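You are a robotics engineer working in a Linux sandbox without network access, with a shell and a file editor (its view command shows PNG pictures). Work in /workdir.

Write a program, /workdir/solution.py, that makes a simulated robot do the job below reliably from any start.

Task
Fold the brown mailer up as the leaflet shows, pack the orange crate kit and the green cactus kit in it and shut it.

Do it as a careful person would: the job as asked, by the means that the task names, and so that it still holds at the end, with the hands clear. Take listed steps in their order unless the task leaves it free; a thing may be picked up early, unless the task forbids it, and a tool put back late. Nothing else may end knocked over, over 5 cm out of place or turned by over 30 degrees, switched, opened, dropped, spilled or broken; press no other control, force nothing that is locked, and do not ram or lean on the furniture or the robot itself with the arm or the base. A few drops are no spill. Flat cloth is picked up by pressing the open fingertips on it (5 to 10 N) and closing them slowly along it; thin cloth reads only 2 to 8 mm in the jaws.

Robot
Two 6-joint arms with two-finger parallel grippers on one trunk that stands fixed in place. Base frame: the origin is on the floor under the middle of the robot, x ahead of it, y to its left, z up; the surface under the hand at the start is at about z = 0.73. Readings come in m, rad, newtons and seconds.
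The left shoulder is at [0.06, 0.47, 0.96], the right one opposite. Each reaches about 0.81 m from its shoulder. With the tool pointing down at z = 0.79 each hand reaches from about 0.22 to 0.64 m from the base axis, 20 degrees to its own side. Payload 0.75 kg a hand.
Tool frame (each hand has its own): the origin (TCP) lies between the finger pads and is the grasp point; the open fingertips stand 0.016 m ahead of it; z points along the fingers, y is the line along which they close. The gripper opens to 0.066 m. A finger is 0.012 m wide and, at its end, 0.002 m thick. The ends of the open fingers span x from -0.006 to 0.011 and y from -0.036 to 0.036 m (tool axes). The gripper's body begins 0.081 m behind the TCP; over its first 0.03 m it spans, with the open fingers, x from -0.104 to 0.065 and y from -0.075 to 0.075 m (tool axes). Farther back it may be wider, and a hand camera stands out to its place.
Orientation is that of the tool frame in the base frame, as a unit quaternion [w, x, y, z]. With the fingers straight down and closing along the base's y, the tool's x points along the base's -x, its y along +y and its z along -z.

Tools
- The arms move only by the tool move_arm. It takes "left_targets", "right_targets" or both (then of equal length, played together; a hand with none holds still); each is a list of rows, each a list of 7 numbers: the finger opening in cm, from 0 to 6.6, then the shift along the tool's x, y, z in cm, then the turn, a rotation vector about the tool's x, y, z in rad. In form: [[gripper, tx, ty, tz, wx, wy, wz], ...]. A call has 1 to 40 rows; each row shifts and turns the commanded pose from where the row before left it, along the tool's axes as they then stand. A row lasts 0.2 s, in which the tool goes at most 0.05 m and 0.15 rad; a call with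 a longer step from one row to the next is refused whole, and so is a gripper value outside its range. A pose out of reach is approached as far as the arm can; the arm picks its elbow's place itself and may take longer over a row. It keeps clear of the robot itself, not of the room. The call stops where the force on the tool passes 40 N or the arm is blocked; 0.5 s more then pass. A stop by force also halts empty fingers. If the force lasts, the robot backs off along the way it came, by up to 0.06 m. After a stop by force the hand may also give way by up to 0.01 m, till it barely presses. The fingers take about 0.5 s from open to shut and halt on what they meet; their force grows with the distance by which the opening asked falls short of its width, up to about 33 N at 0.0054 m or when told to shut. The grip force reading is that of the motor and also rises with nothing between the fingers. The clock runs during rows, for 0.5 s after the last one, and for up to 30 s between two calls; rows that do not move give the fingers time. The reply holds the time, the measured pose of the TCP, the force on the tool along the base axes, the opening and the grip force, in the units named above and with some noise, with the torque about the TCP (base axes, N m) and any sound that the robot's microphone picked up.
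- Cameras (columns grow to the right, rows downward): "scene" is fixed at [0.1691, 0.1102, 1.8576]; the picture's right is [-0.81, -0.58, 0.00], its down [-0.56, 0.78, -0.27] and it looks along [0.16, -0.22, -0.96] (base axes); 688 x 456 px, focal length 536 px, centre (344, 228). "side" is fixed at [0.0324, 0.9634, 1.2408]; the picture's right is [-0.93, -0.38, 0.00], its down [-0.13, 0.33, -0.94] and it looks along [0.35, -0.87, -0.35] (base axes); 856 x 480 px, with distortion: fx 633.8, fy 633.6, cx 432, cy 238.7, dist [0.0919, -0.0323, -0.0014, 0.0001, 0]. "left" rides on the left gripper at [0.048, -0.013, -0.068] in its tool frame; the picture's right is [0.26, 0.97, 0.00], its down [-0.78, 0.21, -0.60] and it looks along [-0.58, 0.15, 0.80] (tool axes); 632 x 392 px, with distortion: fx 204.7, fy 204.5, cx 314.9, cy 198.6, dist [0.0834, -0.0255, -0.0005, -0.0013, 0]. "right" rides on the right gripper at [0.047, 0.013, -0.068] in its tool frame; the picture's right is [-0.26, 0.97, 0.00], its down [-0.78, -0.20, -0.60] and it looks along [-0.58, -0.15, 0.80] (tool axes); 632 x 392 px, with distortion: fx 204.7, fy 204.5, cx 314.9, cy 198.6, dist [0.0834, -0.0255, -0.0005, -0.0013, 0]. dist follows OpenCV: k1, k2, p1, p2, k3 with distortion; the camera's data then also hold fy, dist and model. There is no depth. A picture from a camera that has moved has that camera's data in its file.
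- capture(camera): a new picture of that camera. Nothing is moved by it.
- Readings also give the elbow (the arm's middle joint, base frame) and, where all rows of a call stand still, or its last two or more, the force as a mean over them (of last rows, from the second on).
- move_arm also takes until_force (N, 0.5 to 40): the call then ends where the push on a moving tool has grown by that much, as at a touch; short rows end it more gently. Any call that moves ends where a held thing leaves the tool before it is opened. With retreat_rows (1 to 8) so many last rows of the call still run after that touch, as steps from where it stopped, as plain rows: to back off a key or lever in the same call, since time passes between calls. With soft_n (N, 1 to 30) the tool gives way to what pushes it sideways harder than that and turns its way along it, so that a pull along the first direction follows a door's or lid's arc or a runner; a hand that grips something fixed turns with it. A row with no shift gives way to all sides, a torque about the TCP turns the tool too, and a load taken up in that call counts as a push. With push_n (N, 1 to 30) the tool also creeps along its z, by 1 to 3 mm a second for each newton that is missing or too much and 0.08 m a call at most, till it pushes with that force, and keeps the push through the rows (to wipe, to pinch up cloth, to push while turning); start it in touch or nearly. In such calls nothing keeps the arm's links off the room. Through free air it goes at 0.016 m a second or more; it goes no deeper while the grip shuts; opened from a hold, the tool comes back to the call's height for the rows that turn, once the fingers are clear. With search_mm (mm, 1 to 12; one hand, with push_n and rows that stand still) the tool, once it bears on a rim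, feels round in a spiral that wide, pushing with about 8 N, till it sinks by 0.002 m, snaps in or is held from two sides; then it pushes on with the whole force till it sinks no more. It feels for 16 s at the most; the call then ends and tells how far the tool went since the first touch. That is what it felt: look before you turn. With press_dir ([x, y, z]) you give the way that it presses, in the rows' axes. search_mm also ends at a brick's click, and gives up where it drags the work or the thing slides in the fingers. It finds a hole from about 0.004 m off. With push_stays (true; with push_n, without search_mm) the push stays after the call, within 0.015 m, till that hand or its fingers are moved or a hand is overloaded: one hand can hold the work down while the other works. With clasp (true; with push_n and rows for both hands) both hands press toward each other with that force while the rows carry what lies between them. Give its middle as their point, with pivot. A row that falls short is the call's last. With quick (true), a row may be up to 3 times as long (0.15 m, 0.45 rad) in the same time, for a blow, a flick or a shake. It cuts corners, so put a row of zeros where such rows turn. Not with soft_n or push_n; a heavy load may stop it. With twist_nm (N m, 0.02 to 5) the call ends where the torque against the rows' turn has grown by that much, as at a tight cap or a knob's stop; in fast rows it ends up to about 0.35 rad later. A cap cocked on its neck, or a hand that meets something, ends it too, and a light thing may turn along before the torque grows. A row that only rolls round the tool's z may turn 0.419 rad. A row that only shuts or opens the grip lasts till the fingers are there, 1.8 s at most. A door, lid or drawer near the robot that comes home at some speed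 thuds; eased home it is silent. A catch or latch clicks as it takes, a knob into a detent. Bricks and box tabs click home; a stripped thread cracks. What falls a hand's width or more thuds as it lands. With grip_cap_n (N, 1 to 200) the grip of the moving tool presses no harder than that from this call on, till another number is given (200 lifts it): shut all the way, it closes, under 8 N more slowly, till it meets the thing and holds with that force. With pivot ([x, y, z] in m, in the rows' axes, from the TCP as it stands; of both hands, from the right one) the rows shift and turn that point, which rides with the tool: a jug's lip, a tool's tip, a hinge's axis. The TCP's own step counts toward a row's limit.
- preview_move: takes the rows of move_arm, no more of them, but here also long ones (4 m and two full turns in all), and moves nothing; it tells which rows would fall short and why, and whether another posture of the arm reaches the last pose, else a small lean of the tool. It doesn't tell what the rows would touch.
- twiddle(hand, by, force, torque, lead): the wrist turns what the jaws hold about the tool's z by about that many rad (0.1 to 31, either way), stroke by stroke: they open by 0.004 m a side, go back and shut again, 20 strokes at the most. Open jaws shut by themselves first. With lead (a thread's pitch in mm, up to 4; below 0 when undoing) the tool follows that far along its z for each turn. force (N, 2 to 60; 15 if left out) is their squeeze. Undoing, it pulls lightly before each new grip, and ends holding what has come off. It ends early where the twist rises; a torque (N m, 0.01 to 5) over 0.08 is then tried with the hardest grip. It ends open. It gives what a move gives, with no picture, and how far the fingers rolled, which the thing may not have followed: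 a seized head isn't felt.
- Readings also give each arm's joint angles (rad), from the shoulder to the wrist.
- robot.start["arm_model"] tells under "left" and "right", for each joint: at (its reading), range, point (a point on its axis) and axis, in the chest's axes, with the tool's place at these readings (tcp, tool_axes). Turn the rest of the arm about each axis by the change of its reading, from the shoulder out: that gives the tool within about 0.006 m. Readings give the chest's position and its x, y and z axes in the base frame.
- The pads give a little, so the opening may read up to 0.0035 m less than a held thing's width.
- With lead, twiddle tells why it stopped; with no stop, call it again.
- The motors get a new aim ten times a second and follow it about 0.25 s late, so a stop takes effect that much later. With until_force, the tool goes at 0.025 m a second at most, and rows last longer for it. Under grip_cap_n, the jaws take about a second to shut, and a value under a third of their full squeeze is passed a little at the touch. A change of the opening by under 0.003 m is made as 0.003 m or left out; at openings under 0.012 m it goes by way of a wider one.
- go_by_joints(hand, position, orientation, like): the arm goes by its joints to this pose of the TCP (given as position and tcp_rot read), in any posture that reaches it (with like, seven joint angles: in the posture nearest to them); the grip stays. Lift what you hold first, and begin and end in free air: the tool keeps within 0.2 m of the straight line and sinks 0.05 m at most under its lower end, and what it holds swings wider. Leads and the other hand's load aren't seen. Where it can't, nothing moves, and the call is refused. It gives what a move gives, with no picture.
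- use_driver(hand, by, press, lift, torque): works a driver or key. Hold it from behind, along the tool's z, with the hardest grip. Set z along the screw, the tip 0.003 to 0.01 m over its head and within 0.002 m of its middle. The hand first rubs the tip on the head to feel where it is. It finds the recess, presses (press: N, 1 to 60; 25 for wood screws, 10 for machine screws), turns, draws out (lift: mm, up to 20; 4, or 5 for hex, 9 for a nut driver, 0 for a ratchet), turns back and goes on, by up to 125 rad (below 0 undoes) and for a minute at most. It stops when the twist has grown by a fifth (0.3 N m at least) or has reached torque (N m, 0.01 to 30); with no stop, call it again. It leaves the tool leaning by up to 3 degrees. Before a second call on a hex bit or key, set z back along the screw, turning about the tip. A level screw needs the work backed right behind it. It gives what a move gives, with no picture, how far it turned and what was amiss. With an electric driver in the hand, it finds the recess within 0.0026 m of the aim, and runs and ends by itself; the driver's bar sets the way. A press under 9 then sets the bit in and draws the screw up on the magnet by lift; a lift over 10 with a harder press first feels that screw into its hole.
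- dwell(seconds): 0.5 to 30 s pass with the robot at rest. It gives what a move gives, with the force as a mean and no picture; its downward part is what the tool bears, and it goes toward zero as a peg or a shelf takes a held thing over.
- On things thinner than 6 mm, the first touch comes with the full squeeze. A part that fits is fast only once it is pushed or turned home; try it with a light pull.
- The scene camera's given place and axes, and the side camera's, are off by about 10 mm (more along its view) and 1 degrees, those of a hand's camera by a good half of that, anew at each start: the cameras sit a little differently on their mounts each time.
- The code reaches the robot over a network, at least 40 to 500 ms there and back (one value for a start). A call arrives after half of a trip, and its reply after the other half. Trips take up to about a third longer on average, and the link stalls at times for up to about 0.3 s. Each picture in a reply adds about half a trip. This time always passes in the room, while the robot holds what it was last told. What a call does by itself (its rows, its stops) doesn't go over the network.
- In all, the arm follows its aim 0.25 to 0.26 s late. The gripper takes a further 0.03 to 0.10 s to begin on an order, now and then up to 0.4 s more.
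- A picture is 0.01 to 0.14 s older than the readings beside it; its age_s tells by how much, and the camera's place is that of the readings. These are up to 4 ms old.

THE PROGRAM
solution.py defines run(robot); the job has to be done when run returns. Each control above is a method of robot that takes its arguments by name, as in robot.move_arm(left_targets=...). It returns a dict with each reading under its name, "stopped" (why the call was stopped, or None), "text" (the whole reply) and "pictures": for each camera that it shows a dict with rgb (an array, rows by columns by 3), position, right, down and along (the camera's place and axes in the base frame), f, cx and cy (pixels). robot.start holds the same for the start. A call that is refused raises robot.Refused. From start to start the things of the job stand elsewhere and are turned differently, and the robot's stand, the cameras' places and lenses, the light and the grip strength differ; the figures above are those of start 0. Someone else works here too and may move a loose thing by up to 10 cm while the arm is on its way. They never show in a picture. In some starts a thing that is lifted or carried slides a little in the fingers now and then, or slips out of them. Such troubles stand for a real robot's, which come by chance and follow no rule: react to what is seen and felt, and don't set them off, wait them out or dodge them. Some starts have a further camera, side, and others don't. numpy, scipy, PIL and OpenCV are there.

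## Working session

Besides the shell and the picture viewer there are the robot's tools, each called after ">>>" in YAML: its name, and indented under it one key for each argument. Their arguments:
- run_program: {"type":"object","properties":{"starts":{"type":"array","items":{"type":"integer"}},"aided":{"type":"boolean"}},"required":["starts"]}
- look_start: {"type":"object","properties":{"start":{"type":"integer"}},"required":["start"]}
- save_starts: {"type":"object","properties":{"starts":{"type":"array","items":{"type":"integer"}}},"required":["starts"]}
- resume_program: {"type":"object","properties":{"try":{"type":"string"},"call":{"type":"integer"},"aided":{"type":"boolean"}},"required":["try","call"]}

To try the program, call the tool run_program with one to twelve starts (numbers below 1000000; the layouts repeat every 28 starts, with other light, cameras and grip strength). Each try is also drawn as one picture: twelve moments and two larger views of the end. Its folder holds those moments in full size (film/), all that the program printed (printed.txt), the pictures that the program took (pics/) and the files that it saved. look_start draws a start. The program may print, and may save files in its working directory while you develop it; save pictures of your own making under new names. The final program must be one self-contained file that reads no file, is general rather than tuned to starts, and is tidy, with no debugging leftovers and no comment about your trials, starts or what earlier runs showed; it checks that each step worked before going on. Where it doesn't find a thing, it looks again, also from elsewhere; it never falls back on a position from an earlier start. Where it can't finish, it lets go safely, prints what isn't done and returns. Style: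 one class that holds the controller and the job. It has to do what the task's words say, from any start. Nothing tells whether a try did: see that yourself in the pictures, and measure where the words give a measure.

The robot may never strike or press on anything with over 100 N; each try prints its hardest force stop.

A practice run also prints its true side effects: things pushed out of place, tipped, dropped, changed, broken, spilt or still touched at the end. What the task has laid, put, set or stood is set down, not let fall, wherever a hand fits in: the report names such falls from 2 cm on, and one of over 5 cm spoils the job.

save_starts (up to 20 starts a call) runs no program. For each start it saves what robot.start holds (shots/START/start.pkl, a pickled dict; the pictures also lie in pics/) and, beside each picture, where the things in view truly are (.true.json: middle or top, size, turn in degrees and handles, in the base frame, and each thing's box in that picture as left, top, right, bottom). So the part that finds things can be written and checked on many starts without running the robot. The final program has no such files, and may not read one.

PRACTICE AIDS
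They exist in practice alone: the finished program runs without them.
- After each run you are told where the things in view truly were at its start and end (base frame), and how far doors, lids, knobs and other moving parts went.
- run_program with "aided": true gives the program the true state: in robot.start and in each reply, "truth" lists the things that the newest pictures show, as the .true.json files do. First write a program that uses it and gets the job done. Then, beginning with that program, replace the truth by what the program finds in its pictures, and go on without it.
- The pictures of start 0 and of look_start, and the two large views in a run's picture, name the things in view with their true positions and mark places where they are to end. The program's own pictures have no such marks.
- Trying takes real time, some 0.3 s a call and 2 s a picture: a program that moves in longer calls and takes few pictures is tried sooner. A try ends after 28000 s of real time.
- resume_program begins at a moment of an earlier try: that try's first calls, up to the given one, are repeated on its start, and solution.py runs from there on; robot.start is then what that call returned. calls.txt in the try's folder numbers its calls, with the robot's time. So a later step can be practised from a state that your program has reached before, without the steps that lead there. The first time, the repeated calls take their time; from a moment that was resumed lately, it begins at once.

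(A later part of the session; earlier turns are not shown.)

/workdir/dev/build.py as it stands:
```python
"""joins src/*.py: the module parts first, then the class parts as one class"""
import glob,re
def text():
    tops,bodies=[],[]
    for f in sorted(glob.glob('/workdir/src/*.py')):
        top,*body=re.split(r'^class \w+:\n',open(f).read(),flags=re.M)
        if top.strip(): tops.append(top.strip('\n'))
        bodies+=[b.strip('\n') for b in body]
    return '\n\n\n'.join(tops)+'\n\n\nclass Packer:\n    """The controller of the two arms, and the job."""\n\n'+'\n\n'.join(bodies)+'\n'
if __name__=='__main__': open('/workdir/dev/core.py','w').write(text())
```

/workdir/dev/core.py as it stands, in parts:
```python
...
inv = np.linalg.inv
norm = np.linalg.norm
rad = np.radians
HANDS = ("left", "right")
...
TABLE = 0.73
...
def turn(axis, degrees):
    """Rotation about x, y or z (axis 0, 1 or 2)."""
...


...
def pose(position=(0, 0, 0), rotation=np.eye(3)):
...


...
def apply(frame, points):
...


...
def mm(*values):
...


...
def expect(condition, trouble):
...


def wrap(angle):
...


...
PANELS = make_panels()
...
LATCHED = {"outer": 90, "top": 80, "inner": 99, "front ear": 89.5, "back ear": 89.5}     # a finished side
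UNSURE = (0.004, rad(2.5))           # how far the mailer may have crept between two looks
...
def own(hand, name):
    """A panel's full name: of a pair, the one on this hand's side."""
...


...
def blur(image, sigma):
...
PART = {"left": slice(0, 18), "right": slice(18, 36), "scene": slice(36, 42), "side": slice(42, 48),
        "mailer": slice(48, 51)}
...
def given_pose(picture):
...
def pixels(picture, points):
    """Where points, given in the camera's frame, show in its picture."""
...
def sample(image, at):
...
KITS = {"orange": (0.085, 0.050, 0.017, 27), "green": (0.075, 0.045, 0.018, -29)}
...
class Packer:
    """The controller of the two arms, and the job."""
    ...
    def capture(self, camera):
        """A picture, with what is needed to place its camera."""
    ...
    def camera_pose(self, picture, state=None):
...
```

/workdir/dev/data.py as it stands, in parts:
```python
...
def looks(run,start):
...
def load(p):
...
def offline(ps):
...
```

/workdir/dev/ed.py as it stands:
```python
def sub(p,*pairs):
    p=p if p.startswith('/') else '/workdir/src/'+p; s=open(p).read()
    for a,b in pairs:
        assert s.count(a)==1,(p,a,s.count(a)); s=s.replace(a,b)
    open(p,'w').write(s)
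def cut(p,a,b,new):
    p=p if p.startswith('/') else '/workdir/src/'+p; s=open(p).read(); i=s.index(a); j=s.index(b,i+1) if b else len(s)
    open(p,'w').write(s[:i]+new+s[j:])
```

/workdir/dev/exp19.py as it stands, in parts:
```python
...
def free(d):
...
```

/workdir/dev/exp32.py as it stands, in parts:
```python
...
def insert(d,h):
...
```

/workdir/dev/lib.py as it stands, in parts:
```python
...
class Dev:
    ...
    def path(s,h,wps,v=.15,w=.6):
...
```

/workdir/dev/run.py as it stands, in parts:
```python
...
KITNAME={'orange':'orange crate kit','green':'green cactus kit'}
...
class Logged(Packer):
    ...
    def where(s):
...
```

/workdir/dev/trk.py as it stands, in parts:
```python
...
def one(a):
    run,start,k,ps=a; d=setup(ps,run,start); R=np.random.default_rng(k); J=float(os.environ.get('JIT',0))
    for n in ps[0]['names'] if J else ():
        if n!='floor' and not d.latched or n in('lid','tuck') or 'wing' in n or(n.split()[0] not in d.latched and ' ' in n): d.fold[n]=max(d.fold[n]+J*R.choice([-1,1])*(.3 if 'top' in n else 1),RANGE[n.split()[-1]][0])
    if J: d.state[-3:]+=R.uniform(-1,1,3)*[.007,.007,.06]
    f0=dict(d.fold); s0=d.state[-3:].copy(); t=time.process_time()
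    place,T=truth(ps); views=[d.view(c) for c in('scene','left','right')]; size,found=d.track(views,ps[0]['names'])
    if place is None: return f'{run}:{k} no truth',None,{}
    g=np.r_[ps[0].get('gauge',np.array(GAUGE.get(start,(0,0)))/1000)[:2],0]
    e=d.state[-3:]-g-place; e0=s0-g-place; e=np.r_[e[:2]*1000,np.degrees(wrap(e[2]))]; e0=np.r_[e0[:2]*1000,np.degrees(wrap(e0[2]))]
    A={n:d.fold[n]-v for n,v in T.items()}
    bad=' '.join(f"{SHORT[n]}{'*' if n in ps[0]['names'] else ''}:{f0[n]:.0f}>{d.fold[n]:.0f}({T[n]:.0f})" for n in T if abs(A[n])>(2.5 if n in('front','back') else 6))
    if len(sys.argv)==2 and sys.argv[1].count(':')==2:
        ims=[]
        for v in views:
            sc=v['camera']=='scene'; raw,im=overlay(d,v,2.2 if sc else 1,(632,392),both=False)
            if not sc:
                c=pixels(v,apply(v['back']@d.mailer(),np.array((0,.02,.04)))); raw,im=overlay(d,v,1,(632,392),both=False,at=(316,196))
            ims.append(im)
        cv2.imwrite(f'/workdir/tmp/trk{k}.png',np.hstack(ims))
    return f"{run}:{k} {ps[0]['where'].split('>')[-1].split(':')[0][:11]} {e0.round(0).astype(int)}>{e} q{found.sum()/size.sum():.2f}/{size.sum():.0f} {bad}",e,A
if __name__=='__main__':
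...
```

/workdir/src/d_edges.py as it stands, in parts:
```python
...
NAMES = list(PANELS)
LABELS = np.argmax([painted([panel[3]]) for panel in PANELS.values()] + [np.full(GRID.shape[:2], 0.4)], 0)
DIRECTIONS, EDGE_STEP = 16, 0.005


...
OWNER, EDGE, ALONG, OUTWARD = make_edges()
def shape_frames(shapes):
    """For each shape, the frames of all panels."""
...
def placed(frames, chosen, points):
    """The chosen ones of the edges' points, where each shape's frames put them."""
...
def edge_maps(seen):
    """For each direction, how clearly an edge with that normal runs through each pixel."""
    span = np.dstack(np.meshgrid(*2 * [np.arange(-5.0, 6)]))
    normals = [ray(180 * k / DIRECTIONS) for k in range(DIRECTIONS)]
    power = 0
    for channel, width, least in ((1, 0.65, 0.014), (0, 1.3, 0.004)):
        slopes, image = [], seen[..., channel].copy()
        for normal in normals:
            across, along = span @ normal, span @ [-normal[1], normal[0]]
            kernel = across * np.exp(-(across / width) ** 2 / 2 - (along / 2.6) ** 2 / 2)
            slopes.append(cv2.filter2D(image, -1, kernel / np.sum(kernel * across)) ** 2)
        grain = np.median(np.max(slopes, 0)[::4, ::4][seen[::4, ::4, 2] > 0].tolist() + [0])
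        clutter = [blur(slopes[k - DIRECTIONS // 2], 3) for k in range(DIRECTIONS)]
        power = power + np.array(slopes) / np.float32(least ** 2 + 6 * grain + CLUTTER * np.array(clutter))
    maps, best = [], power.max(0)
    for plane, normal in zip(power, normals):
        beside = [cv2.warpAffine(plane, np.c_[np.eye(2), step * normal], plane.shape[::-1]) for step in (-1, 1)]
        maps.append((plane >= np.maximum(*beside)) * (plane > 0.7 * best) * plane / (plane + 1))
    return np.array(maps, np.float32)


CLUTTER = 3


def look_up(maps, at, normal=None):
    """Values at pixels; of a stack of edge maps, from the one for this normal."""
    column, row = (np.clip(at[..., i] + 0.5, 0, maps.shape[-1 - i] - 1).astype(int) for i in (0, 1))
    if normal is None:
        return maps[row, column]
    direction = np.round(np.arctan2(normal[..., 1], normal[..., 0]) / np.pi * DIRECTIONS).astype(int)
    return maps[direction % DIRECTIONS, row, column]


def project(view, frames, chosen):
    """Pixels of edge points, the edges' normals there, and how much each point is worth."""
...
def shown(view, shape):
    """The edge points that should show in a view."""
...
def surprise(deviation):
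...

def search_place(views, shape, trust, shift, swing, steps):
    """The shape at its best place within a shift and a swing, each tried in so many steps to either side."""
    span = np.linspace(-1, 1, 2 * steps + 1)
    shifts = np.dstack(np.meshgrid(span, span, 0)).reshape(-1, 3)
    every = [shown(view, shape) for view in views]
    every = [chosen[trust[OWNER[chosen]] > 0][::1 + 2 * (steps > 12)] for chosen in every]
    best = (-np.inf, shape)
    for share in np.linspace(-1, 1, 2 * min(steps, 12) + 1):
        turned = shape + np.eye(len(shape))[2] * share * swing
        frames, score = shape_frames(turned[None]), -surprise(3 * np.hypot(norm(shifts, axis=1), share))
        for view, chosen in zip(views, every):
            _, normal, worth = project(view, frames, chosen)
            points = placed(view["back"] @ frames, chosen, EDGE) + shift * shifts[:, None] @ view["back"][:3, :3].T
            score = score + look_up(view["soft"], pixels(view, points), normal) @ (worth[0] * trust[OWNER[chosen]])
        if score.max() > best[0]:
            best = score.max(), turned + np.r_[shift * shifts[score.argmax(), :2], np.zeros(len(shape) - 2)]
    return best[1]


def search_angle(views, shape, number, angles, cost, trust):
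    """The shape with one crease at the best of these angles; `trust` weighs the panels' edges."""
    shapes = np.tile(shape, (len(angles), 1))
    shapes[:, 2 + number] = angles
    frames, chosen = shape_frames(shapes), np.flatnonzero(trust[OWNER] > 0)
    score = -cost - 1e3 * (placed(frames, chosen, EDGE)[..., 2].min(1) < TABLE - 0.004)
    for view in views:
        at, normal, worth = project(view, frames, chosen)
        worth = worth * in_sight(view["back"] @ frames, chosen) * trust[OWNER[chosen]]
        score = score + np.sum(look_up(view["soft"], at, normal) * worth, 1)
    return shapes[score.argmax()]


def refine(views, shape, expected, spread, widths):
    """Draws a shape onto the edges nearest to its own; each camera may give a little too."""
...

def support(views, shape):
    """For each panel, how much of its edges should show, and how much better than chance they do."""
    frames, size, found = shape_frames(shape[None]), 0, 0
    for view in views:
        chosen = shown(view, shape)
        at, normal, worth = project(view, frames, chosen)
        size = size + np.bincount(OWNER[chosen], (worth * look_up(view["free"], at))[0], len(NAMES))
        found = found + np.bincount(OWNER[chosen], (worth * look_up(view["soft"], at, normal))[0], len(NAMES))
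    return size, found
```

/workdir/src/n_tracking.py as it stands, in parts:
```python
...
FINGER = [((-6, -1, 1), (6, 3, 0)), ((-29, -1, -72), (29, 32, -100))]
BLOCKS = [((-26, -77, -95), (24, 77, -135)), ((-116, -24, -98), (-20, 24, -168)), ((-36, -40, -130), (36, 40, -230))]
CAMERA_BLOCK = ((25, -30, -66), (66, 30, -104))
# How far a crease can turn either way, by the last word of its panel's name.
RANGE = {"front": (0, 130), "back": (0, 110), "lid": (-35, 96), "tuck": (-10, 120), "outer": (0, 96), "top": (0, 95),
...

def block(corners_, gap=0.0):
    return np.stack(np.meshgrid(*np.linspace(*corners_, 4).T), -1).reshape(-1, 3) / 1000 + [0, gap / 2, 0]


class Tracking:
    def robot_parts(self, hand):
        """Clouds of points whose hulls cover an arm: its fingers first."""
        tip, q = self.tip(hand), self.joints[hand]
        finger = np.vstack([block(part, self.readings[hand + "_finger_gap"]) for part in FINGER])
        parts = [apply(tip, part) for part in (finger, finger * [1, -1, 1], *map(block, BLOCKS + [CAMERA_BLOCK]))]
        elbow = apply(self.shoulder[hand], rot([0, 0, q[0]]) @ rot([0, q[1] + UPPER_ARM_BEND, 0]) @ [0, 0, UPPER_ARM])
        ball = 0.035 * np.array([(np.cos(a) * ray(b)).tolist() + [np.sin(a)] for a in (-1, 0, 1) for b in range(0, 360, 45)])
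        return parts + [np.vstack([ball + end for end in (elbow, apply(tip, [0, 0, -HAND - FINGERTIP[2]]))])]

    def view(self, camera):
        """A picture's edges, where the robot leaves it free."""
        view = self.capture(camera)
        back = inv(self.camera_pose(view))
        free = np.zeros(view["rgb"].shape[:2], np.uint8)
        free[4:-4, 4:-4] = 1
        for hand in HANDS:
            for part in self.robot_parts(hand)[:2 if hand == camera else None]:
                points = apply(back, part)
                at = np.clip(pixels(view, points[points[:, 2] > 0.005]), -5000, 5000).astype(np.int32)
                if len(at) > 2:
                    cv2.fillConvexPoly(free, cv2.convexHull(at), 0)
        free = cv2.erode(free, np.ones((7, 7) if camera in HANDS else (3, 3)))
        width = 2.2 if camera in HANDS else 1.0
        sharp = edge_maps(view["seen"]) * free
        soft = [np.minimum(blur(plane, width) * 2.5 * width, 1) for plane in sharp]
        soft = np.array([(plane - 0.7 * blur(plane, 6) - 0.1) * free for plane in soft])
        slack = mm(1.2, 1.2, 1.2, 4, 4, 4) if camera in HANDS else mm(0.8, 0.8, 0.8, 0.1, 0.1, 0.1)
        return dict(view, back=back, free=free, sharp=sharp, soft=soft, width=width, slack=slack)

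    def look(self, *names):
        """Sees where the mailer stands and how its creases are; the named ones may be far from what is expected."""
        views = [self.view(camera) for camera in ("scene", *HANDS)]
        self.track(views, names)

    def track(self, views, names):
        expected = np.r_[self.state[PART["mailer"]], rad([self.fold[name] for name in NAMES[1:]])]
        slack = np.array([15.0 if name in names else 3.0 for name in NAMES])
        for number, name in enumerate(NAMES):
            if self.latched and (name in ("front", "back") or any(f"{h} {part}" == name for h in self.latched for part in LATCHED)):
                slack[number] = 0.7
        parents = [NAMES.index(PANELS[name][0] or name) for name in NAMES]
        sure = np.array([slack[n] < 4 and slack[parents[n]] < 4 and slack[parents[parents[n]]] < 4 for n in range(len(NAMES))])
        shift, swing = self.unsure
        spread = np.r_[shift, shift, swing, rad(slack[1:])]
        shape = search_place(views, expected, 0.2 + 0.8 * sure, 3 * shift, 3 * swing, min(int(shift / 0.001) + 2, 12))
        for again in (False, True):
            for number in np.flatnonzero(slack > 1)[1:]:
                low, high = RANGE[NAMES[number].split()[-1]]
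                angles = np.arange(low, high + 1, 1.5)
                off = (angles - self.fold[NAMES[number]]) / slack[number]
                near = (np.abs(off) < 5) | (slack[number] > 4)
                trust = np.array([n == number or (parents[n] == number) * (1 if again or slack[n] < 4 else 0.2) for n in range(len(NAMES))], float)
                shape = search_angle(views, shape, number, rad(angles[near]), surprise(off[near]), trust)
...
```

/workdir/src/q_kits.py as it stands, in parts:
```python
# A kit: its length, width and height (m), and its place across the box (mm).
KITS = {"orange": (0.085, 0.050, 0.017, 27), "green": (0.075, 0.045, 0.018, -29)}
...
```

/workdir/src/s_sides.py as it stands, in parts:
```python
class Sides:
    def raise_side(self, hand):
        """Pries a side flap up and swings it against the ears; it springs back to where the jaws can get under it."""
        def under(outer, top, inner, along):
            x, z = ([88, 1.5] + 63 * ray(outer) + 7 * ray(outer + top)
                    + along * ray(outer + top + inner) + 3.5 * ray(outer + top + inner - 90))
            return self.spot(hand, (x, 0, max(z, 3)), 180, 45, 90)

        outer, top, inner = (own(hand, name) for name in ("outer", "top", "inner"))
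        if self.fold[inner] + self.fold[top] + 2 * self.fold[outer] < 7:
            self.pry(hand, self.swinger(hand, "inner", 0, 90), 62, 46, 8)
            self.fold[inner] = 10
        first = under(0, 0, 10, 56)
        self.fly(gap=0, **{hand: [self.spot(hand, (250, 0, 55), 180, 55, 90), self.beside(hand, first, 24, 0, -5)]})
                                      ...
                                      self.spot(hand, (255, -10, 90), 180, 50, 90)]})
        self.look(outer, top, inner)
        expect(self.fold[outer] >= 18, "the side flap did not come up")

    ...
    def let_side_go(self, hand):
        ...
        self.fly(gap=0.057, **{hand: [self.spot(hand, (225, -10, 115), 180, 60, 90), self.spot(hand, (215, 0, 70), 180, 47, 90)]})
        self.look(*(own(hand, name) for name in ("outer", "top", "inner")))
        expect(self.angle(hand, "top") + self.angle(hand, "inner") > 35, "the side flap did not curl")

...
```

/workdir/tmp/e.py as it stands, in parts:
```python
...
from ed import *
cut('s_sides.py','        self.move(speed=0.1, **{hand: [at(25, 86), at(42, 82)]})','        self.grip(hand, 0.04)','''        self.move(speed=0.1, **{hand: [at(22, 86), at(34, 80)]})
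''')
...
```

View /workdir/tmp/a.png

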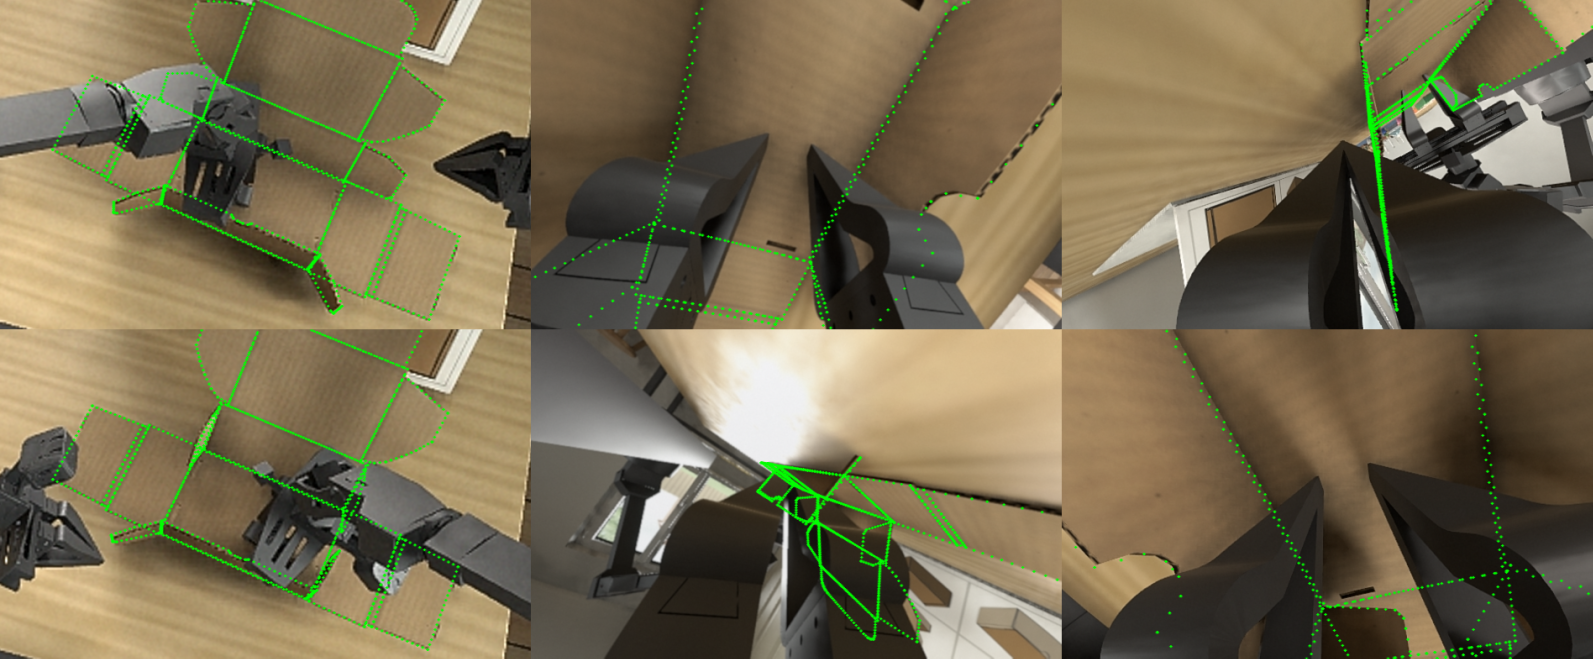

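```bash
cd /workdir && python3 - <<'E'
import sys; sys.path.insert(0,'dev')
from ed import *
cut('d_edges.py','def search_place(','def search_angle(','''def search_place(views, shape, trust, shift, swing):
    """The shape at its best place within a shift and a swing; `trust` weighs the panels' edges."""
    coarse = 1 + (shift > 0.02) + (shift > 0.06)
    span = np.linspace(-1, 1, 2 * int(shift / 0.002 / coarse) + 1)
    shifts = np.dstack(np.meshgrid(span, span, 0)).reshape(-1, 3)
    every = [shown(view, shape)[::2 * coarse - 1] for view in views]
    maps = [view["soft"] if coarse == 1 else np.array([blur(plane, 0.7 * coarse * view["width"]) * coarse ** 2
                                                       for plane in view["soft"]]) for view in views]
    best = (-np.inf, shape)
    for share in np.linspace(-1, 1, 2 * int(swing / 0.015 / coarse) + 1):
        turned = shape + np.eye(len(shape))[2] * share * swing
        frames, score = shape_frames(turned[None]), -surprise(3 * np.hypot(norm(shifts, axis=1), share))
        for view, chosen, soft in zip(views, every, maps):
            _, normal, worth = project(view, frames, chosen)
            points = placed(view["back"] @ frames, chosen, EDGE) + shift * shifts[:, None] @ view["back"][:3, :3].T
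            score = score + look_up(soft, pixels(view, points), normal) @ (worth[0] * trust[OWNER[chosen]])
        if score.max() > best[0]:
            best = score.max(), turned + np.r_[shift * shifts[score.argmax(), :2], np.zeros(len(shape) - 2)]
    return best[1]


''')
cut('d_edges.py','def support(',None,'''def likeness_of(views, shape):
    """How much better than by chance a shape's edges show in the views."""
    frames, size, found = shape_frames(shape[None]), 20, 0
    for view in views:
        chosen = shown(view, shape)
        at, normal, worth = project(view, frames, chosen)
        size += np.sum(worth * look_up(view["free"], at))
        found += np.sum(worth * look_up(view["soft"], at, normal))
    return found / size


def fit_shape(views, shape, expected, slack):
    """From about the right place, finds the creases one by one from the floor outward, then fits all together."""
    spread, shape = np.r_[0.02, 0.02, 0.2, rad(slack[1:])], np.r_[shape[:3], expected[3:]]
    for again in (False, True):
        for number in np.flatnonzero(slack > 1):
            angles = np.arange(*RANGE[NAMES[number].split()[-1]], 1.5)
            off = (angles - np.degrees(expected[2 + number])) / slack[number]
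            near = (np.abs(off) < np.abs(off).min() + 5) | (slack[number] > 4)
            trust = (PARENTS == number) * np.where(again | (slack < 4), 1, 0.2) + np.eye(len(NAMES))[number]
            shape = search_angle(views, shape, number, rad(angles[near]), surprise(off[near]), trust)
        if not again:
            shape = search_place(views, shape, np.ones(len(NAMES)), 0.0081, rad(4))
        shape = refine(views, shape, expected, spread, (1.2, 1, 0.8, 0.6) if again else (1.4, 1.2))
    return shape
''')
sub('d_edges.py',("\n\nCLUTTER = 3\n",""),("CLUTTER *","3 *"),("DIRECTIONS, EDGE_STEP = 16, 0.005\n",'''PARENTS = np.array([NAMES.index(parent or "floor") for parent, *_ in PANELS.values()])
DIRECTIONS, EDGE_STEP = 16, 0.005
# How far a crease can turn either way, by the last word of its panel's name.
RANGE = {"front": (0, 130), "back": (0, 110), "lid": (-35, 96), "tuck": (-10, 120), "outer": (0, 96), "top": (0, 95),
         "inner": (0, 110), "ear": (-60, 120), "wing": (-25, 120)}
'''))
cut('n_tracking.py','# How far a crease','\n\ndef block','')
cut('n_tracking.py','    def look(self',None,'''    def look(self, *names):
        """Sees where the mailer stands and how its creases are; the named ones may be far from what is expected."""
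        views = [self.view(camera) for camera in ("scene", *HANDS)]
        expect(self.track(views, names), "the mailer is not to be seen")

    def track(self, views, names):
        """Fits the mailer to the views: near where it should be or, failing that, farther and farther off."""
        fixed = {own(hand, part) for hand in self.latched for part in (*LATCHED, "front", "back")} | {"floor"}
        slack = np.array([0.7 if name in fixed else 15 if name in names else 3 for name in NAMES])
        sure = np.maximum.reduce([slack, slack[PARENTS], slack[PARENTS[PARENTS]]]) < 4
        expected = np.r_[self.state[PART["mailer"]], rad([self.fold[name] for name in NAMES[1:]])]
        for shift, swing in (3 * np.array(self.unsure), (0.12, rad(45)), (0.14, np.pi)):
            start = search_place(views[:1] if shift > 0.06 else views, expected, 0.2 + 0.8 * sure, shift, swing)
            shape = fit_shape(views, start, expected, slack)
            if norm((shape - start)[:3] * [1, 1, 0.15]) > 0.005:
                shape = fit_shape(views, shape, expected, slack)
            self.likeness = likeness_of(views, shape)
            if self.likeness > 0.12:
                self.state[PART["mailer"]], self.unsure = shape[:3], UNSURE
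                self.fold.update(zip(NAMES[1:], np.degrees(shape[3:])))
                return True
        return False
''')
sub('s_sides.py',('''        self.look(outer, top, inner)
''','''        self.look(outer, inner)
'''),('self.look(*(own(hand, name) for name in ("outer", "top", "inner")))\n        expect(self.angle','self.look(own(hand, "outer"), own(hand, "inner"))\n        expect(self.angle'))
s=open('dev/trk.py').read()
s=s.replace("size,found=d.track(","d.track(").replace("q{found.sum()/size.sum():.2f}/{size.sum():.0f}","q{d.likeness:.2f}").replace("    f0=dict(d.fold); s0","    if os.environ.get('FAR'): d.state[-3:]+=R.uniform(-1,1,3)*[.08,.08,.5]\n    f0=dict(d.fold); s0")
open('dev/trk.py','w').write(s)
E
python3 dev/build.py; export OMP_NUM_THREADS=1; LIM=3.5 python3 dev/trk.py 83:123:9-30;  FAR=1 LIM=3 python3 dev/trk.py 83:133:7,12,16,20,22 105:133:27,29,34 106:133:36,38,41 109:133:44,48,57,62,67
cat > tmp/t.py <<'E'
import sys,json; sys.path.insert(0,'/workdir/dev')
from data import *
rows=[]
def rect(p,cam,K,h,half=.06,st=.0006):
    g=np.arange(-half,half,st); P=np.dstack(np.meshgrid(g,-g,h)); return sample(np.ascontiguousarray(p['rgb'][:,:,::-1]),pixels(p,apply(inv(cam)@K,P)))
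for name in KITS:
  row=[]
  for n in (0,3,6,9,12,15,18,24):
    S=pickle.load(open(f'shots/{n}/start.pkl','rb')); p=S['pictures']['scene']; T=json.load(open(glob.glob(f'shots/{n}/**/*scene.true.json',recursive=True)[0]))
    T=T if isinstance(T,list) else next(v for v in T.values() if isinstance(v,list)); t=[t for t in T if t['name']==KITNAME[name]]
    row.append(rect(p,given_pose(p),pose([*t[0]['centre'][:2],TABLE],turn(2,t[0]['yaw'])),KITS[name][2],.08,.0008) if t else np.zeros((200,200,3),np.uint8))
  rows.append(np.hstack(row))
row=[]
for run,start in((83,133),(109,133),(83,123)):
  L,pics=looks(run,start)
  for p in pics:
    if p['names'] and p['names'][0] in KITS and p['camera']!='scene' and 'find_kit' not in p['where'] and 'take' in p['where'] and KITNAME[p['names'][0]] in p['truth']:
        t=p['truth'][KITNAME[p['names'][0]]]; d=offline([p]); p=load(p); g=np.array({133:(-.4,-6.1),123:(1.5,-1.3)}[start])/1000
        row.append(rect(p,d.camera_pose(p),pose([*(t['centre'][:2]+g),TABLE],turn(2,t['yaw'])),KITS[p['names'][0]][2],.05,.00025)); print(run,start,p['look'],p['names'],p['camera'])
rows.append(np.hstack((row*4)[:4])); cv2.imwrite('tmp/a.png',np.vstack(rows))
E
python3 tmp/t.py
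```

```text
83:22  [ 17  15 -11]>[-1.6  2.   0.7] q0.24 ro*:0>52(0) rt*:-0>91(-0) ri*:-0>91(-0)
83:23 press_blank [1 3 0]>[-0.6  2.7  0.6] q0.21 ro:0>7(0)
n 22 median [-1.1  1.   0.7] mad [0.8 0.7 0.2] 2.8s each
105:27 fold_ear [ 32 -30 -22]>[0.2 0.3 0.1] q0.27 B*:69>68(71)
n 16 median [-0.2  0.9 -0.2] mad [0.3 0.5 0.2] 3.4s each
83 133 5 ('orange',) left
109 133 50 ('orange',) left
109 133 54 ('green',) left
83 123 4 ('orange',) left
83 123 7 ('green',) left
```

View /workdir/tmp/a.png

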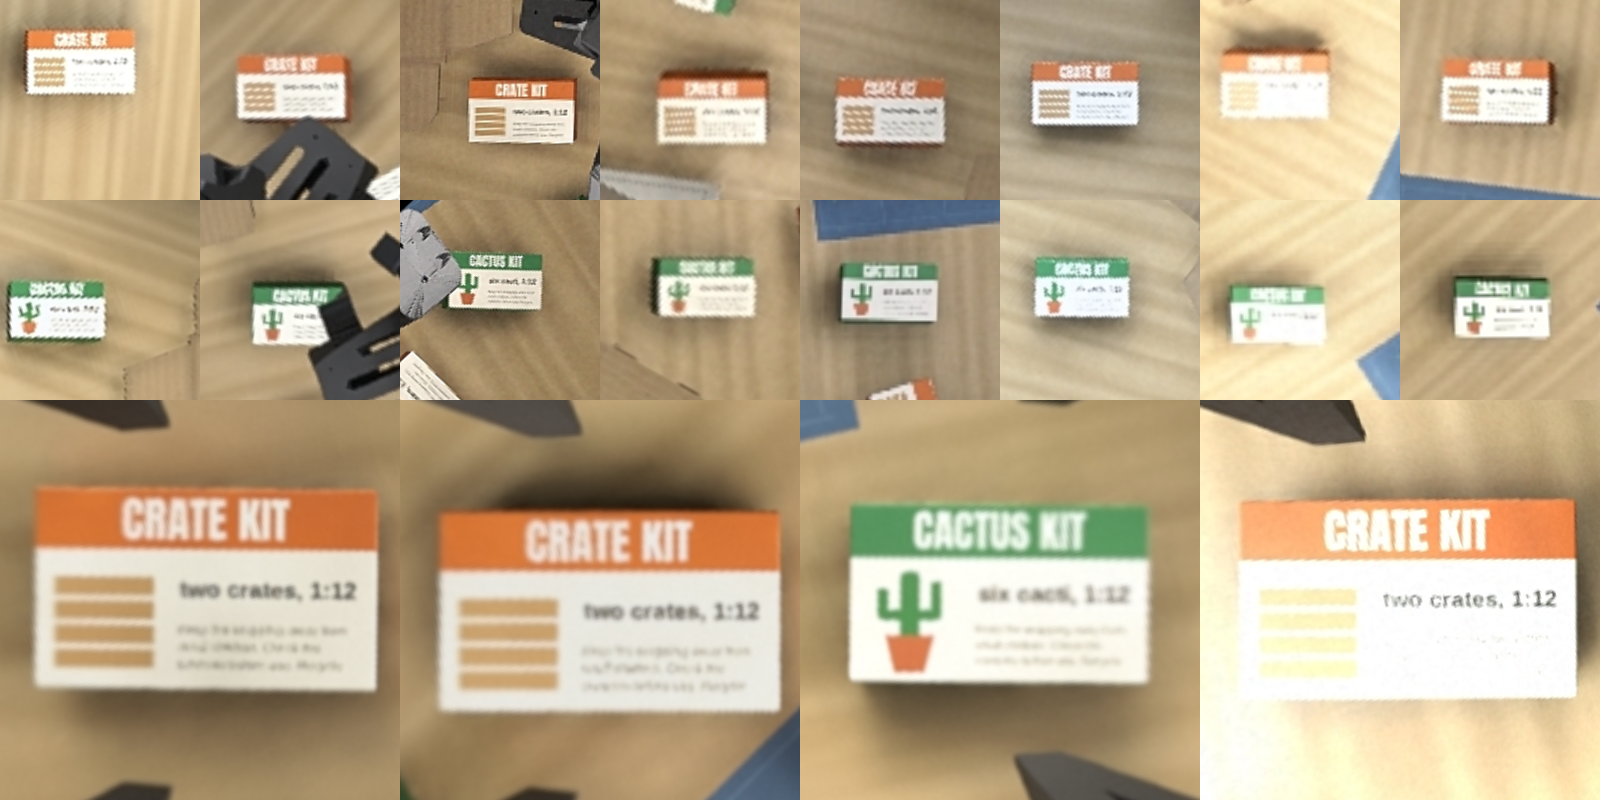

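```bash
cd /workdir && cat > src/e_labels.py <<'E'
# A kit: its length, width and height (m), and its place across the box (mm). Its frame lies under its middle, y along it.
KITS = {"orange": (0.085, 0.050, 0.017, 27), "green": (0.075, 0.045, 0.018, -29)}
# Its top face, painted in patches: from and to in shares of its width, then of its length, and the colour.
WHITE, WOOD = (230, 228, 220), (190, 158, 108)
PRINT = {"orange": [(-0.5, -0.2, -0.5, 0.5, (222, 108, 45)), (-0.45, -0.25, -0.25, 0.25, (228, 175, 140)),
                    (-0.07, 0.4, -0.44, -0.15, (220, 182, 132))],
         "green": [(-0.5, -0.2, -0.5, 0.5, (65, 150, 72)), (-0.45, -0.25, -0.28, 0.28, (150, 195, 150)),
                   (-0.12, 0.2, -0.4, -0.19, (140, 185, 135)), (0.23, 0.43, -0.37, -0.23, (215, 115, 65))]}


def hues(rgb):
    red, green, blue = cv2.split(np.log(rgb.astype(np.float32) + 15))
    return np.dstack([red - green, 0.7 * (blue - green), 0.4 * green])


def label(name, cell, yaw):
    """A kit's top face with a rim of table, turned by this yaw, and the cells that it covers."""
    length, width = KITS[name][:2]
    span = np.arange(-int(0.057 / cell), int(0.057 / cell) + 1) * cell
    across, along = np.moveaxis(np.dstack(np.meshgrid(span, span)) @ turn(2, yaw)[:2, :2] / [width, length], -1, 0)

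    def cover(left, right, near, far):
        return (np.clip(np.minimum(across - left, right - across) * width / cell + 0.5, 0, 1)
                * np.clip(np.minimum(along - near, far - along) * length / cell + 0.5, 0, 1))[..., None]

    image = np.array(WOOD, float)
    for *patch, colour in [(-0.5, 0.5, -0.5, 0.5, WHITE)] + PRINT[name]:
        image = image + cover(*patch) * (colour - image)
    return hues(image), cover(-0.6, 0.6, -0.56, 0.56).astype(np.float32)


def search_kit(name, view, around, reach, yaws, cell):
    """Best match of a kit in the plane of the pose `around`, within reach of it: how alike it is, and its pose."""
    def total(image, kernel):
        return cv2.matchTemplate(image, kernel, cv2.TM_CCORR)

    half = int(0.057 / cell)
    span = np.arange(-half - int(reach / cell), half + int(reach / cell) + 1) * cell
    points = apply(view["back"] @ around, np.dstack(np.meshgrid(span, span, KITS[name][2])))
    at = pixels(view, points)
    softness = np.median(norm(np.diff(at, axis=0), axis=-1)) / 2.5
    valid = (sample(view["free"], at) * (points[..., 2] > 0.02)).astype(np.float32)[..., None]
    top = hues(sample(blur(view["rgb"], min(softness, 2)), at)) * valid
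    power = np.sum(top ** 2, -1)
    best = (-np.inf, 0, 0, 0)
    for yaw in yaws:
        model, mask = label(name, cell, yaw)
        model = (model - np.sum(model * mask, (0, 1)) / mask.sum()) * mask
        count, whole = total(valid, mask) + 1, np.sum(model ** 2)
        sums = [(total(top[..., i].copy(), mask), total(valid, model[..., i].copy())) for i in range(3)]
        joint = total(top, model) - sum(a * b for a, b in sums) / count
        varied = total(power, mask) - sum(a * a for a, _ in sums) / count
        _, peak, _, (column, row) = cv2.minMaxLoc(joint / np.sqrt((np.maximum(varied, 0) + 0.2 * whole) * whole))
        best = max(best, (peak, span[column + half], span[row + half], yaw))
    return best[0], around @ pose([*best[1:3], 0], turn(2, best[3]))


def match_kit(name, view, around, reach):
    _, rough = search_kit(name, view, around, reach, range(0, 360, 10), 0.004)
    return search_kit(name, view, rough, 0.007, np.arange(-8, 9), 0.0008)
E
python3 - <<'E'
import sys; sys.path.insert(0,'/workdir/dev')
from ed import *
cut('q_kits.py','# A kit: its length','PARKING','')
cut('n_tracking.py','    def view(self, camera):','        free = np.zeros','''    def view(self, camera):
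        """A picture, and the part of it that the robot leaves free."""
        view = self.capture(camera)
        back = inv(self.camera_pose(view))
''')
cut('n_tracking.py','        free = cv2.erode(free','    def look(','''        return dict(view, back=back, free=cv2.erode(free, np.ones((7, 7) if camera in HANDS else (3, 3))))

''')
sub('n_tracking.py',('views = [self.view(camera) for','views = [with_edges(self.view(camera)) for'))
sub('d_edges.py',('def look_up(','''def with_edges(view):
    """A view with its edges, sharp and softened, and with how far its camera may be off."""
    width, slack = (2.2, mm(1.2, 1.2, 1.2, 4, 4, 4)) if view["camera"] in HANDS else (1.0, mm(0.8, 0.8, 0.8, 0.1, 0.1, 0.1))
    sharp = edge_maps(view["seen"]) * view["free"]
    soft = [np.minimum(blur(plane, width) * 2.5 * width, 1) for plane in sharp]
    soft = np.array([(plane - 0.7 * blur(plane, 6) - 0.1) * view["free"] for plane in soft])
    return dict(view, sharp=sharp, soft=soft, width=width, slack=slack)


def look_up('''))
sub('/workdir/dev/trk.py',('views=[d.view(c)','views=[with_edges(d.view(c))'))
E
cat > tmp/t.py <<'E'
import sys,json; sys.path.insert(0,'/workdir/dev')
from data import *
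import multiprocessing as mp
class R: pass
def one(n):
    S=pickle.load(open(f'shots/{n}/start.pkl','rb')); r=R(); r.start=S; r.capture=lambda camera:S; d=Packer(r); v=d.view('scene')
    T=json.load(open(glob.glob(f'shots/{n}/**/*scene.true.json',recursive=True)[0])); T=T if isinstance(T,list) else next(v for v in T.values() if isinstance(v,list)); o=f'{n:3d}'
    for name in KITS:
        t=[t for t in T if t['name']==KITNAME[name]]; sc,K=match_kit(name,v,pose([.45,.1,TABLE]),.42)
        o+=f' {sc:.2f} '+(f"{norm(K[:2,3]-t[0]['centre'][:2])*1000:3.0f}mm {np.degrees(wrap(np.arctan2(K[1,1],K[0,1])-rad(t[0]['yaw']))):4.0f}" if t else '  hidden  ')
    return o
t=time.time(); o=mp.Pool(2).map(one,sorted(int(x) for x in os.listdir('shots')))
for a,b in zip(o[::2],o[1::2]+['']): print(a,'|',b)
print((time.time()-t)/len(o))
for run,start in((83,133),(109,133),(83,123)):
  L,pics=looks(run,start)
  for p in pics:
    if p['names'] and p['names'][0] in KITS and KITNAME[p['names'][0]] in p['truth']:
        name=p['names'][0]; t=p['truth'][KITNAME[name]]; d=offline([p]); d.capture=lambda c:load(p); v=d.view(p['camera']); g=np.array({133:(-.4,-6.1),123:(1.5,-1.3)}[start])/1000
        sc,K=match_kit(name,v,pose([.45,.1,TABLE]),.42)
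        print(run,start,p['look'],name,p['camera'],f'{sc:.2f}',(K[:2,3]-t['centre'][:2]-g)*1000,np.degrees(wrap(np.arctan2(K[1,1],K[0,1])-rad(t['yaw']))).round())
E
python3 dev/build.py; OMP_NUM_THREADS=1 python3 tmp/t.py
```

```text
  0 0.71  35mm    1 0.61  36mm    0 |   1 0.55 392mm  -64 0.58   4mm    1
  2 0.60  10mm    1 0.49  11mm    1 |   3 0.67  14mm    0 0.38   9mm    3
  4 0.61 297mm  -54 0.30  42mm  -51 |   5 0.66  36mm    0 0.60  35mm    0
  6 0.55  19mm   -2 0.46  17mm   -2 |   7 0.61  17mm    1 0.45  20mm    1
  8 0.58 356mm   85 0.31 410mm -159 |   9 0.60  10mm    1 0.54  12mm    0
 10 0.61   8mm    0 0.58   9mm    0 |  11 0.72  17mm    0 0.50  19mm    0
 12 0.66  11mm    0 0.56  12mm   -1 |  13 0.59 445mm  -32 0.32 506mm -110
 14 0.64  27mm   -1 0.60  26mm    0 |  15 0.69  13mm    0 0.65  18mm    0
 16 0.74  25mm    1 0.67  25mm    0 |  17 0.47 492mm   63 0.27 409mm  138
 18 0.57  25mm    0 0.56  21mm   -1 |  19 0.55 361mm   -9 0.44   8mm    2
 20 0.59  18mm    0 0.29 328mm    7 |  21 0.51  12mm  179 0.35  18mm   17
 22 0.46 294mm  -44 0.59  36mm    2 |  23 0.64  14mm   -1 0.65  12mm   -1
 24 0.57 346mm   83 0.58   6mm    0 |  25 0.73  13mm    0 0.62  12mm    0
 26 0.60 359mm  -26 0.59  16mm    0 |  27 0.65  14mm    1 0.56  11mm    1
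0.7871594258717128
83 133 1 orange scene 0.64 [ 2.  -1.8] -1.0
83 133 1 orange left 0.41 [344.4 118.4] -95.0
83 133 2 green scene 0.53 [ 1.3 -1.3] -1.0
83 133 2 green left 0.57 [ 2.8 -1.6] 0.0
83 133 3 green scene 0.53 [ 1.3 -1.3] -1.0
83 133 3 green left 0.57 [ 2.8 -1.6] 0.0
83 133 4 orange scene 0.64 [ 2.  -1.8] -1.0
83 133 4 orange left 0.41 [-32.6 209.9] 95.0
83 133 5 orange left 0.80 [ 3.  -1.3] -1.0
83 133 6 orange scene 0.56 [239.8 118.5] -136.0
83 133 6 orange left 0.76 [ 2.6 -0.7] -0.0
109 133 49 orange scene 0.65 [ 3.1 -0.3] -0.0
109 133 49 orange left 0.45 [ 98.2 -92.7] 134.0
109 133 50 orange left 0.77 [ 3.1 -0.3] -0.0
109 133 53 green scene 0.48 [ 2.1 -1.4] -1.0
109 133 53 green left 0.67 [ 2.8 -1.6] 0.0
109 133 54 green left 0.72 [ 1.5 -0.5] 0.0
83 123 1 orange scene 0.63 [-2.7 -2.5] -1.0
83 123 1 orange left 0.60 [ 2.5 16. ] -179.0
83 123 2 green scene 0.43 [-3.   2.3] 1.0
83 123 2 green left 0.32 [188.1 127.8] -24.0
83 123 3 orange scene 0.63 [-2.7 -2.5] -1.0
83 123 3 orange left 0.60 [ 2.5 16. ] -179.0
83 123 4 orange left 0.71 [-1.2  0.1] 0.0
83 123 5 orange scene 0.55 [278.3 110.3] -133.0
83 123 5 orange left 0.72 [-3.  -1.1] 1.0
83 123 6 green scene 0.43 [-3.   2.3] 2.0
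83 123 6 green left 0.37 [-49.1   7.3] -1.0
83 123 7 green left 0.72 [-3.7 -0.5] 1.0
83 123 8 green scene 0.43 [-6.  -0.1] 1.0
83 123 8 green left 0.73 [-4.1 -1.4] 1.0
```

```bash
cd /workdir && cat > tmp/t2.py <<'E'
import sys,json; sys.path.insert(0,'/workdir/dev')
from data import *
class R: pass
ims=[]
for n in map(int,sys.argv[1:]):
    S=pickle.load(open(f'shots/{n}/start.pkl','rb')); r=R(); r.start=S; r.capture=lambda camera:S; d=Packer(r); v=d.view('scene'); im=v['rgb'][:,:,::-1].copy()
    T=json.load(open(glob.glob(f'shots/{n}/**/*scene.true.json',recursive=True)[0])); T=T if isinstance(T,list) else next(v for v in T.values() if isinstance(v,list))
    cv2.drawContours(im,cv2.findContours(v['free'],cv2.RETR_LIST,cv2.CHAIN_APPROX_NONE)[0],-1,(255,0,255),1)
    for name,col in zip(KITS,((0,0,255),(0,255,0))):
        sc,K=match_kit(name,v,pose([.45,.1,TABLE]),.42); cv2.circle(im,pixels(v,apply(v['back'],K[:3,3])).astype(int),28,col,2); print(n,name,K[:2,3]*1000)
    ims.append(cv2.resize(im,(688,456)))
cv2.imwrite('tmp/a.png',np.vstack([np.hstack(ims[:2]),np.hstack(ims[2:])]))
E
python3 tmp/t2.py 1 8 13 26
```

```text
1 orange [638.  513.6]
1 green [327.7  77.9]
8 orange [627.6 453.6]
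8 green [873.7 255.1]
13 orange [617.2 499.2]
13 green [852.8 272.8]
26 orange [582. 440.]
26 green [290.5  61.5]
```

View /workdir/tmp/a.png

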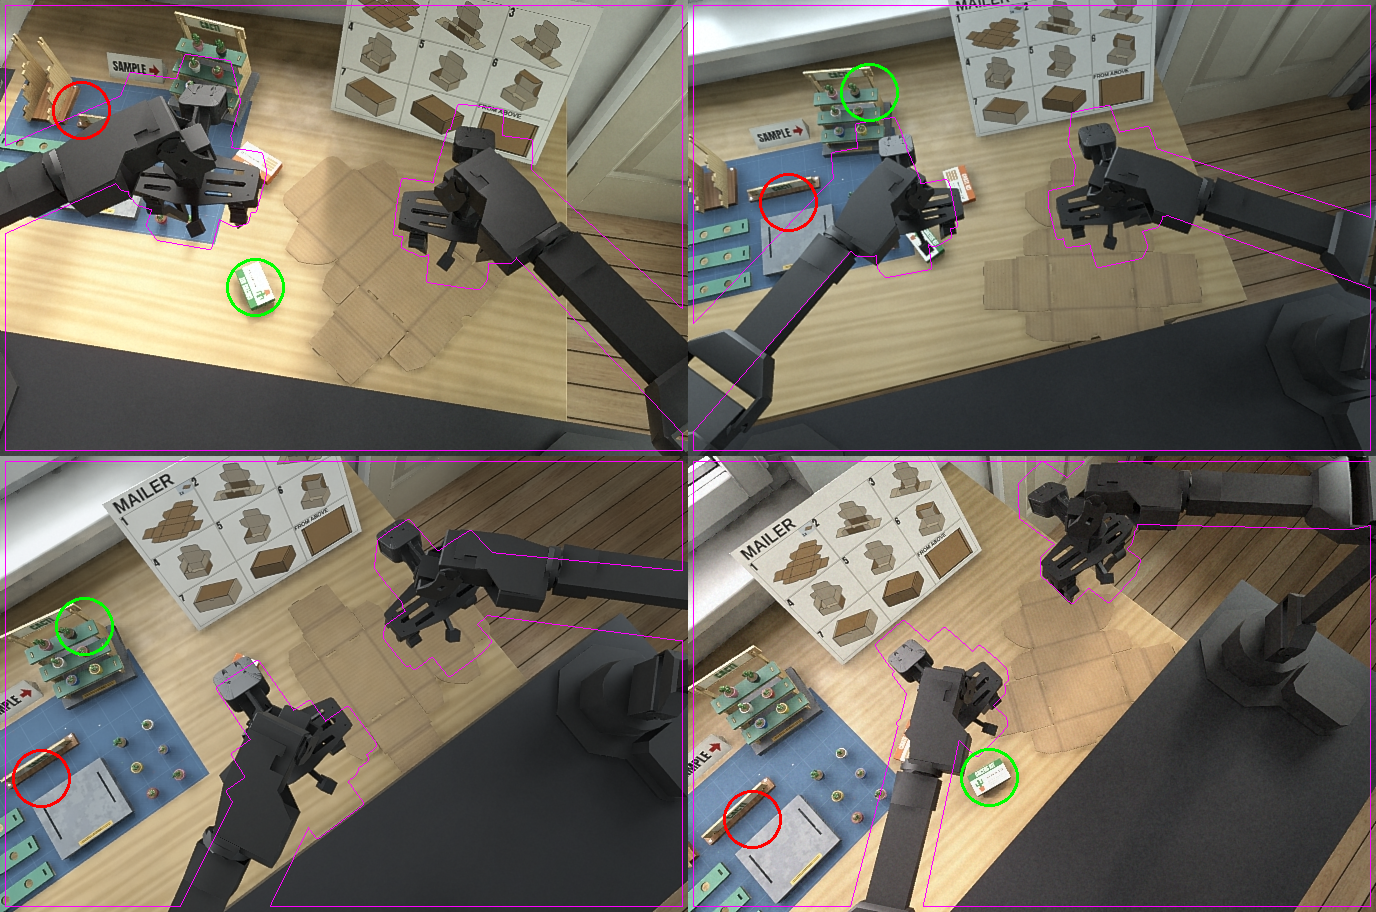

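```bash
cd /workdir && python3 - <<'E'
import sys; sys.path.insert(0,'/workdir/dev')
from ed import *
sub('e_labels.py',("""        model = (model - np.sum(model * mask, (0, 1)) / mask.sum()) * mask
""","""        mean = np.sum(model * mask, (0, 1)) / mask.sum()
        model = (model - mean) * mask
"""),("""        _, peak, _, (column, row) = cv2.minMaxLoc(joint / np.sqrt((np.maximum(varied, 0) + 0.2 * whole) * whole))
""","""        varied = np.maximum(varied, 0) + 2 * sum((sums[i][0] - mean[i] * count) ** 2 for i in (0, 1)) / count
        _, peak, _, (column, row) = cv2.minMaxLoc(joint / np.sqrt((varied + 0.1 * whole) * whole))
"""),("""    return np.dstack([red - green, 0.7 * (blue - green), 0.4 * green])""","""    return np.dstack([np.clip(red - green, -0.45, 0.5), 0.7 * np.maximum(blue - green, -0.5), 0.3 * green])"""),("WHITE, WOOD = (230, 228, 220), (190, 158, 108)","WHITE, WOOD = (230, 228, 220), (175, 148, 108)"))
sub('n_tracking.py',("((-36, -40, -130), (36, 40, -230))","((-50, -45, -130), (45, 45, -245))"),("ball = 0.035","ball = 0.04"))
E
python3 dev/build.py; OMP_NUM_THREADS=1 python3 tmp/t.py | awk 'NR<=15 || NR%1==0' | cut -c1-90 | paste -sd'\n' | head -50
```

```text
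  0 0.76  35mm    1 0.68  36mm    0 |   1 0.40 395mm  -70 0.65   4mm    1
  2 0.67  10mm    1 0.52  10mm    1 |   3 0.73  14mm    0 0.47   9mm    3
  4 0.39 401mm   38 0.34  41mm  -49 |   5 0.74  36mm    0 0.68  35mm   -1
  6 0.49 443mm  -21 0.54  17mm   -2 |   7 0.71  17mm    1 0.52  20mm    1
  8 0.52  11mm    1 0.38 411mm -159 |   9 0.66  11mm    1 0.63  12mm    1
 10 0.71   8mm    0 0.66  10mm    0 |  11 0.74  17mm    0 0.57  19mm    0
 12 0.71  11mm    0 0.60  12mm   -1 |  13 0.41 429mm  148 0.37 505mm -110
 14 0.70  26mm   -1 0.65  26mm    0 |  15 0.62  13mm    0 0.62  18mm    0
 16 0.81  25mm    1 0.73  25mm    0 |  17 0.36 497mm   63 0.31 409mm  138
 18 0.59  25mm    0 0.61  21mm   -1 |  19 0.41 439mm  168 0.54   9mm    2
 20 0.59  18mm    0 0.36 447mm -179 |  21 0.54  12mm  179 0.43  28mm    0
 22 0.45  38mm   -1 0.64  36mm    2 |  23 0.70  14mm   -1 0.74  12mm   -1
 24 0.70   9mm   -1 0.67   6mm    0 |  25 0.74  13mm    0 0.68  12mm    0
 26 0.47 480mm  153 0.66  16mm    0 |  27 0.72  14mm    1 0.65  11mm    0
0.7716789075306484
83 133 1 orange scene 0.72 [ 2.  -1.8] -1.0
83 133 1 orange left 0.37 [345.  117.5] -97.0
83 133 2 green scene 0.61 [ 1.3 -1.3] -1.0
83 133 2 green left 0.68 [ 2.8 -1.6] 0.0
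83 133 3 green scene 0.61 [ 1.3 -1.3] -1.0
83 133 3 green left 0.68 [ 2.8 -1.6] 0.0
83 133 4 orange scene 0.72 [ 2.  -1.8] -1.0
83 133 4 orange left 0.37 [344.2 117.7] -97.0
83 133 5 orange left 0.87 [ 2.9 -1.2] -1.0
83 133 6 orange scene 0.44 [ 356.3 -573.2] 40.0
83 133 6 orange left 0.83 [ 3.8 -0.6] -0.0
109 133 49 orange scene 0.72 [ 2.6 -0.9] -0.0
109 133 49 orange left 0.53 [ -44.2 -365.5] -134.0
109 133 50 orange left 0.85 [ 3.1 -0.3] -0.0
109 133 53 green scene 0.55 [ 2.1 -1.4] -1.0
109 133 53 green left 0.77 [ 2.8 -1.6] 0.0
109 133 54 green left 0.81 [ 1.5 -0.5] 0.0
83 123 1 orange scene 0.68 [-2.7 -2.5] 0.0
83 123 1 orange left 0.65 [ 3.2 15.7] -179.0
83 123 2 green scene 0.43 [-2.5  0.8] 0.0
83 123 2 green left 0.29 [188.1 127.8] -23.0
83 123 3 orange scene 0.68 [-2.7 -2.5] 0.0
83 123 3 orange left 0.65 [ 3.2 15.7] -179.0
83 123 4 orange left 0.69 [-1.9  0.4] 0.0
83 123 5 orange scene 0.55 [-4.9 -1. ] 1.0
83 123 5 orange left 0.73 [-3.  -1.1] 1.0
83 123 6 green scene 0.43 [-2.5  0.8] 2.0
83 123 6 green left 0.41 [-49.1   7.3] -1.0
83 123 7 green left 0.75 [-3.7 -0.5] 1.0
83 123 8 green scene 0.46 [-6.  -0.1] 1.0
83 123 8 green left 0.77 [-4.1 -1.4] 1.0
```

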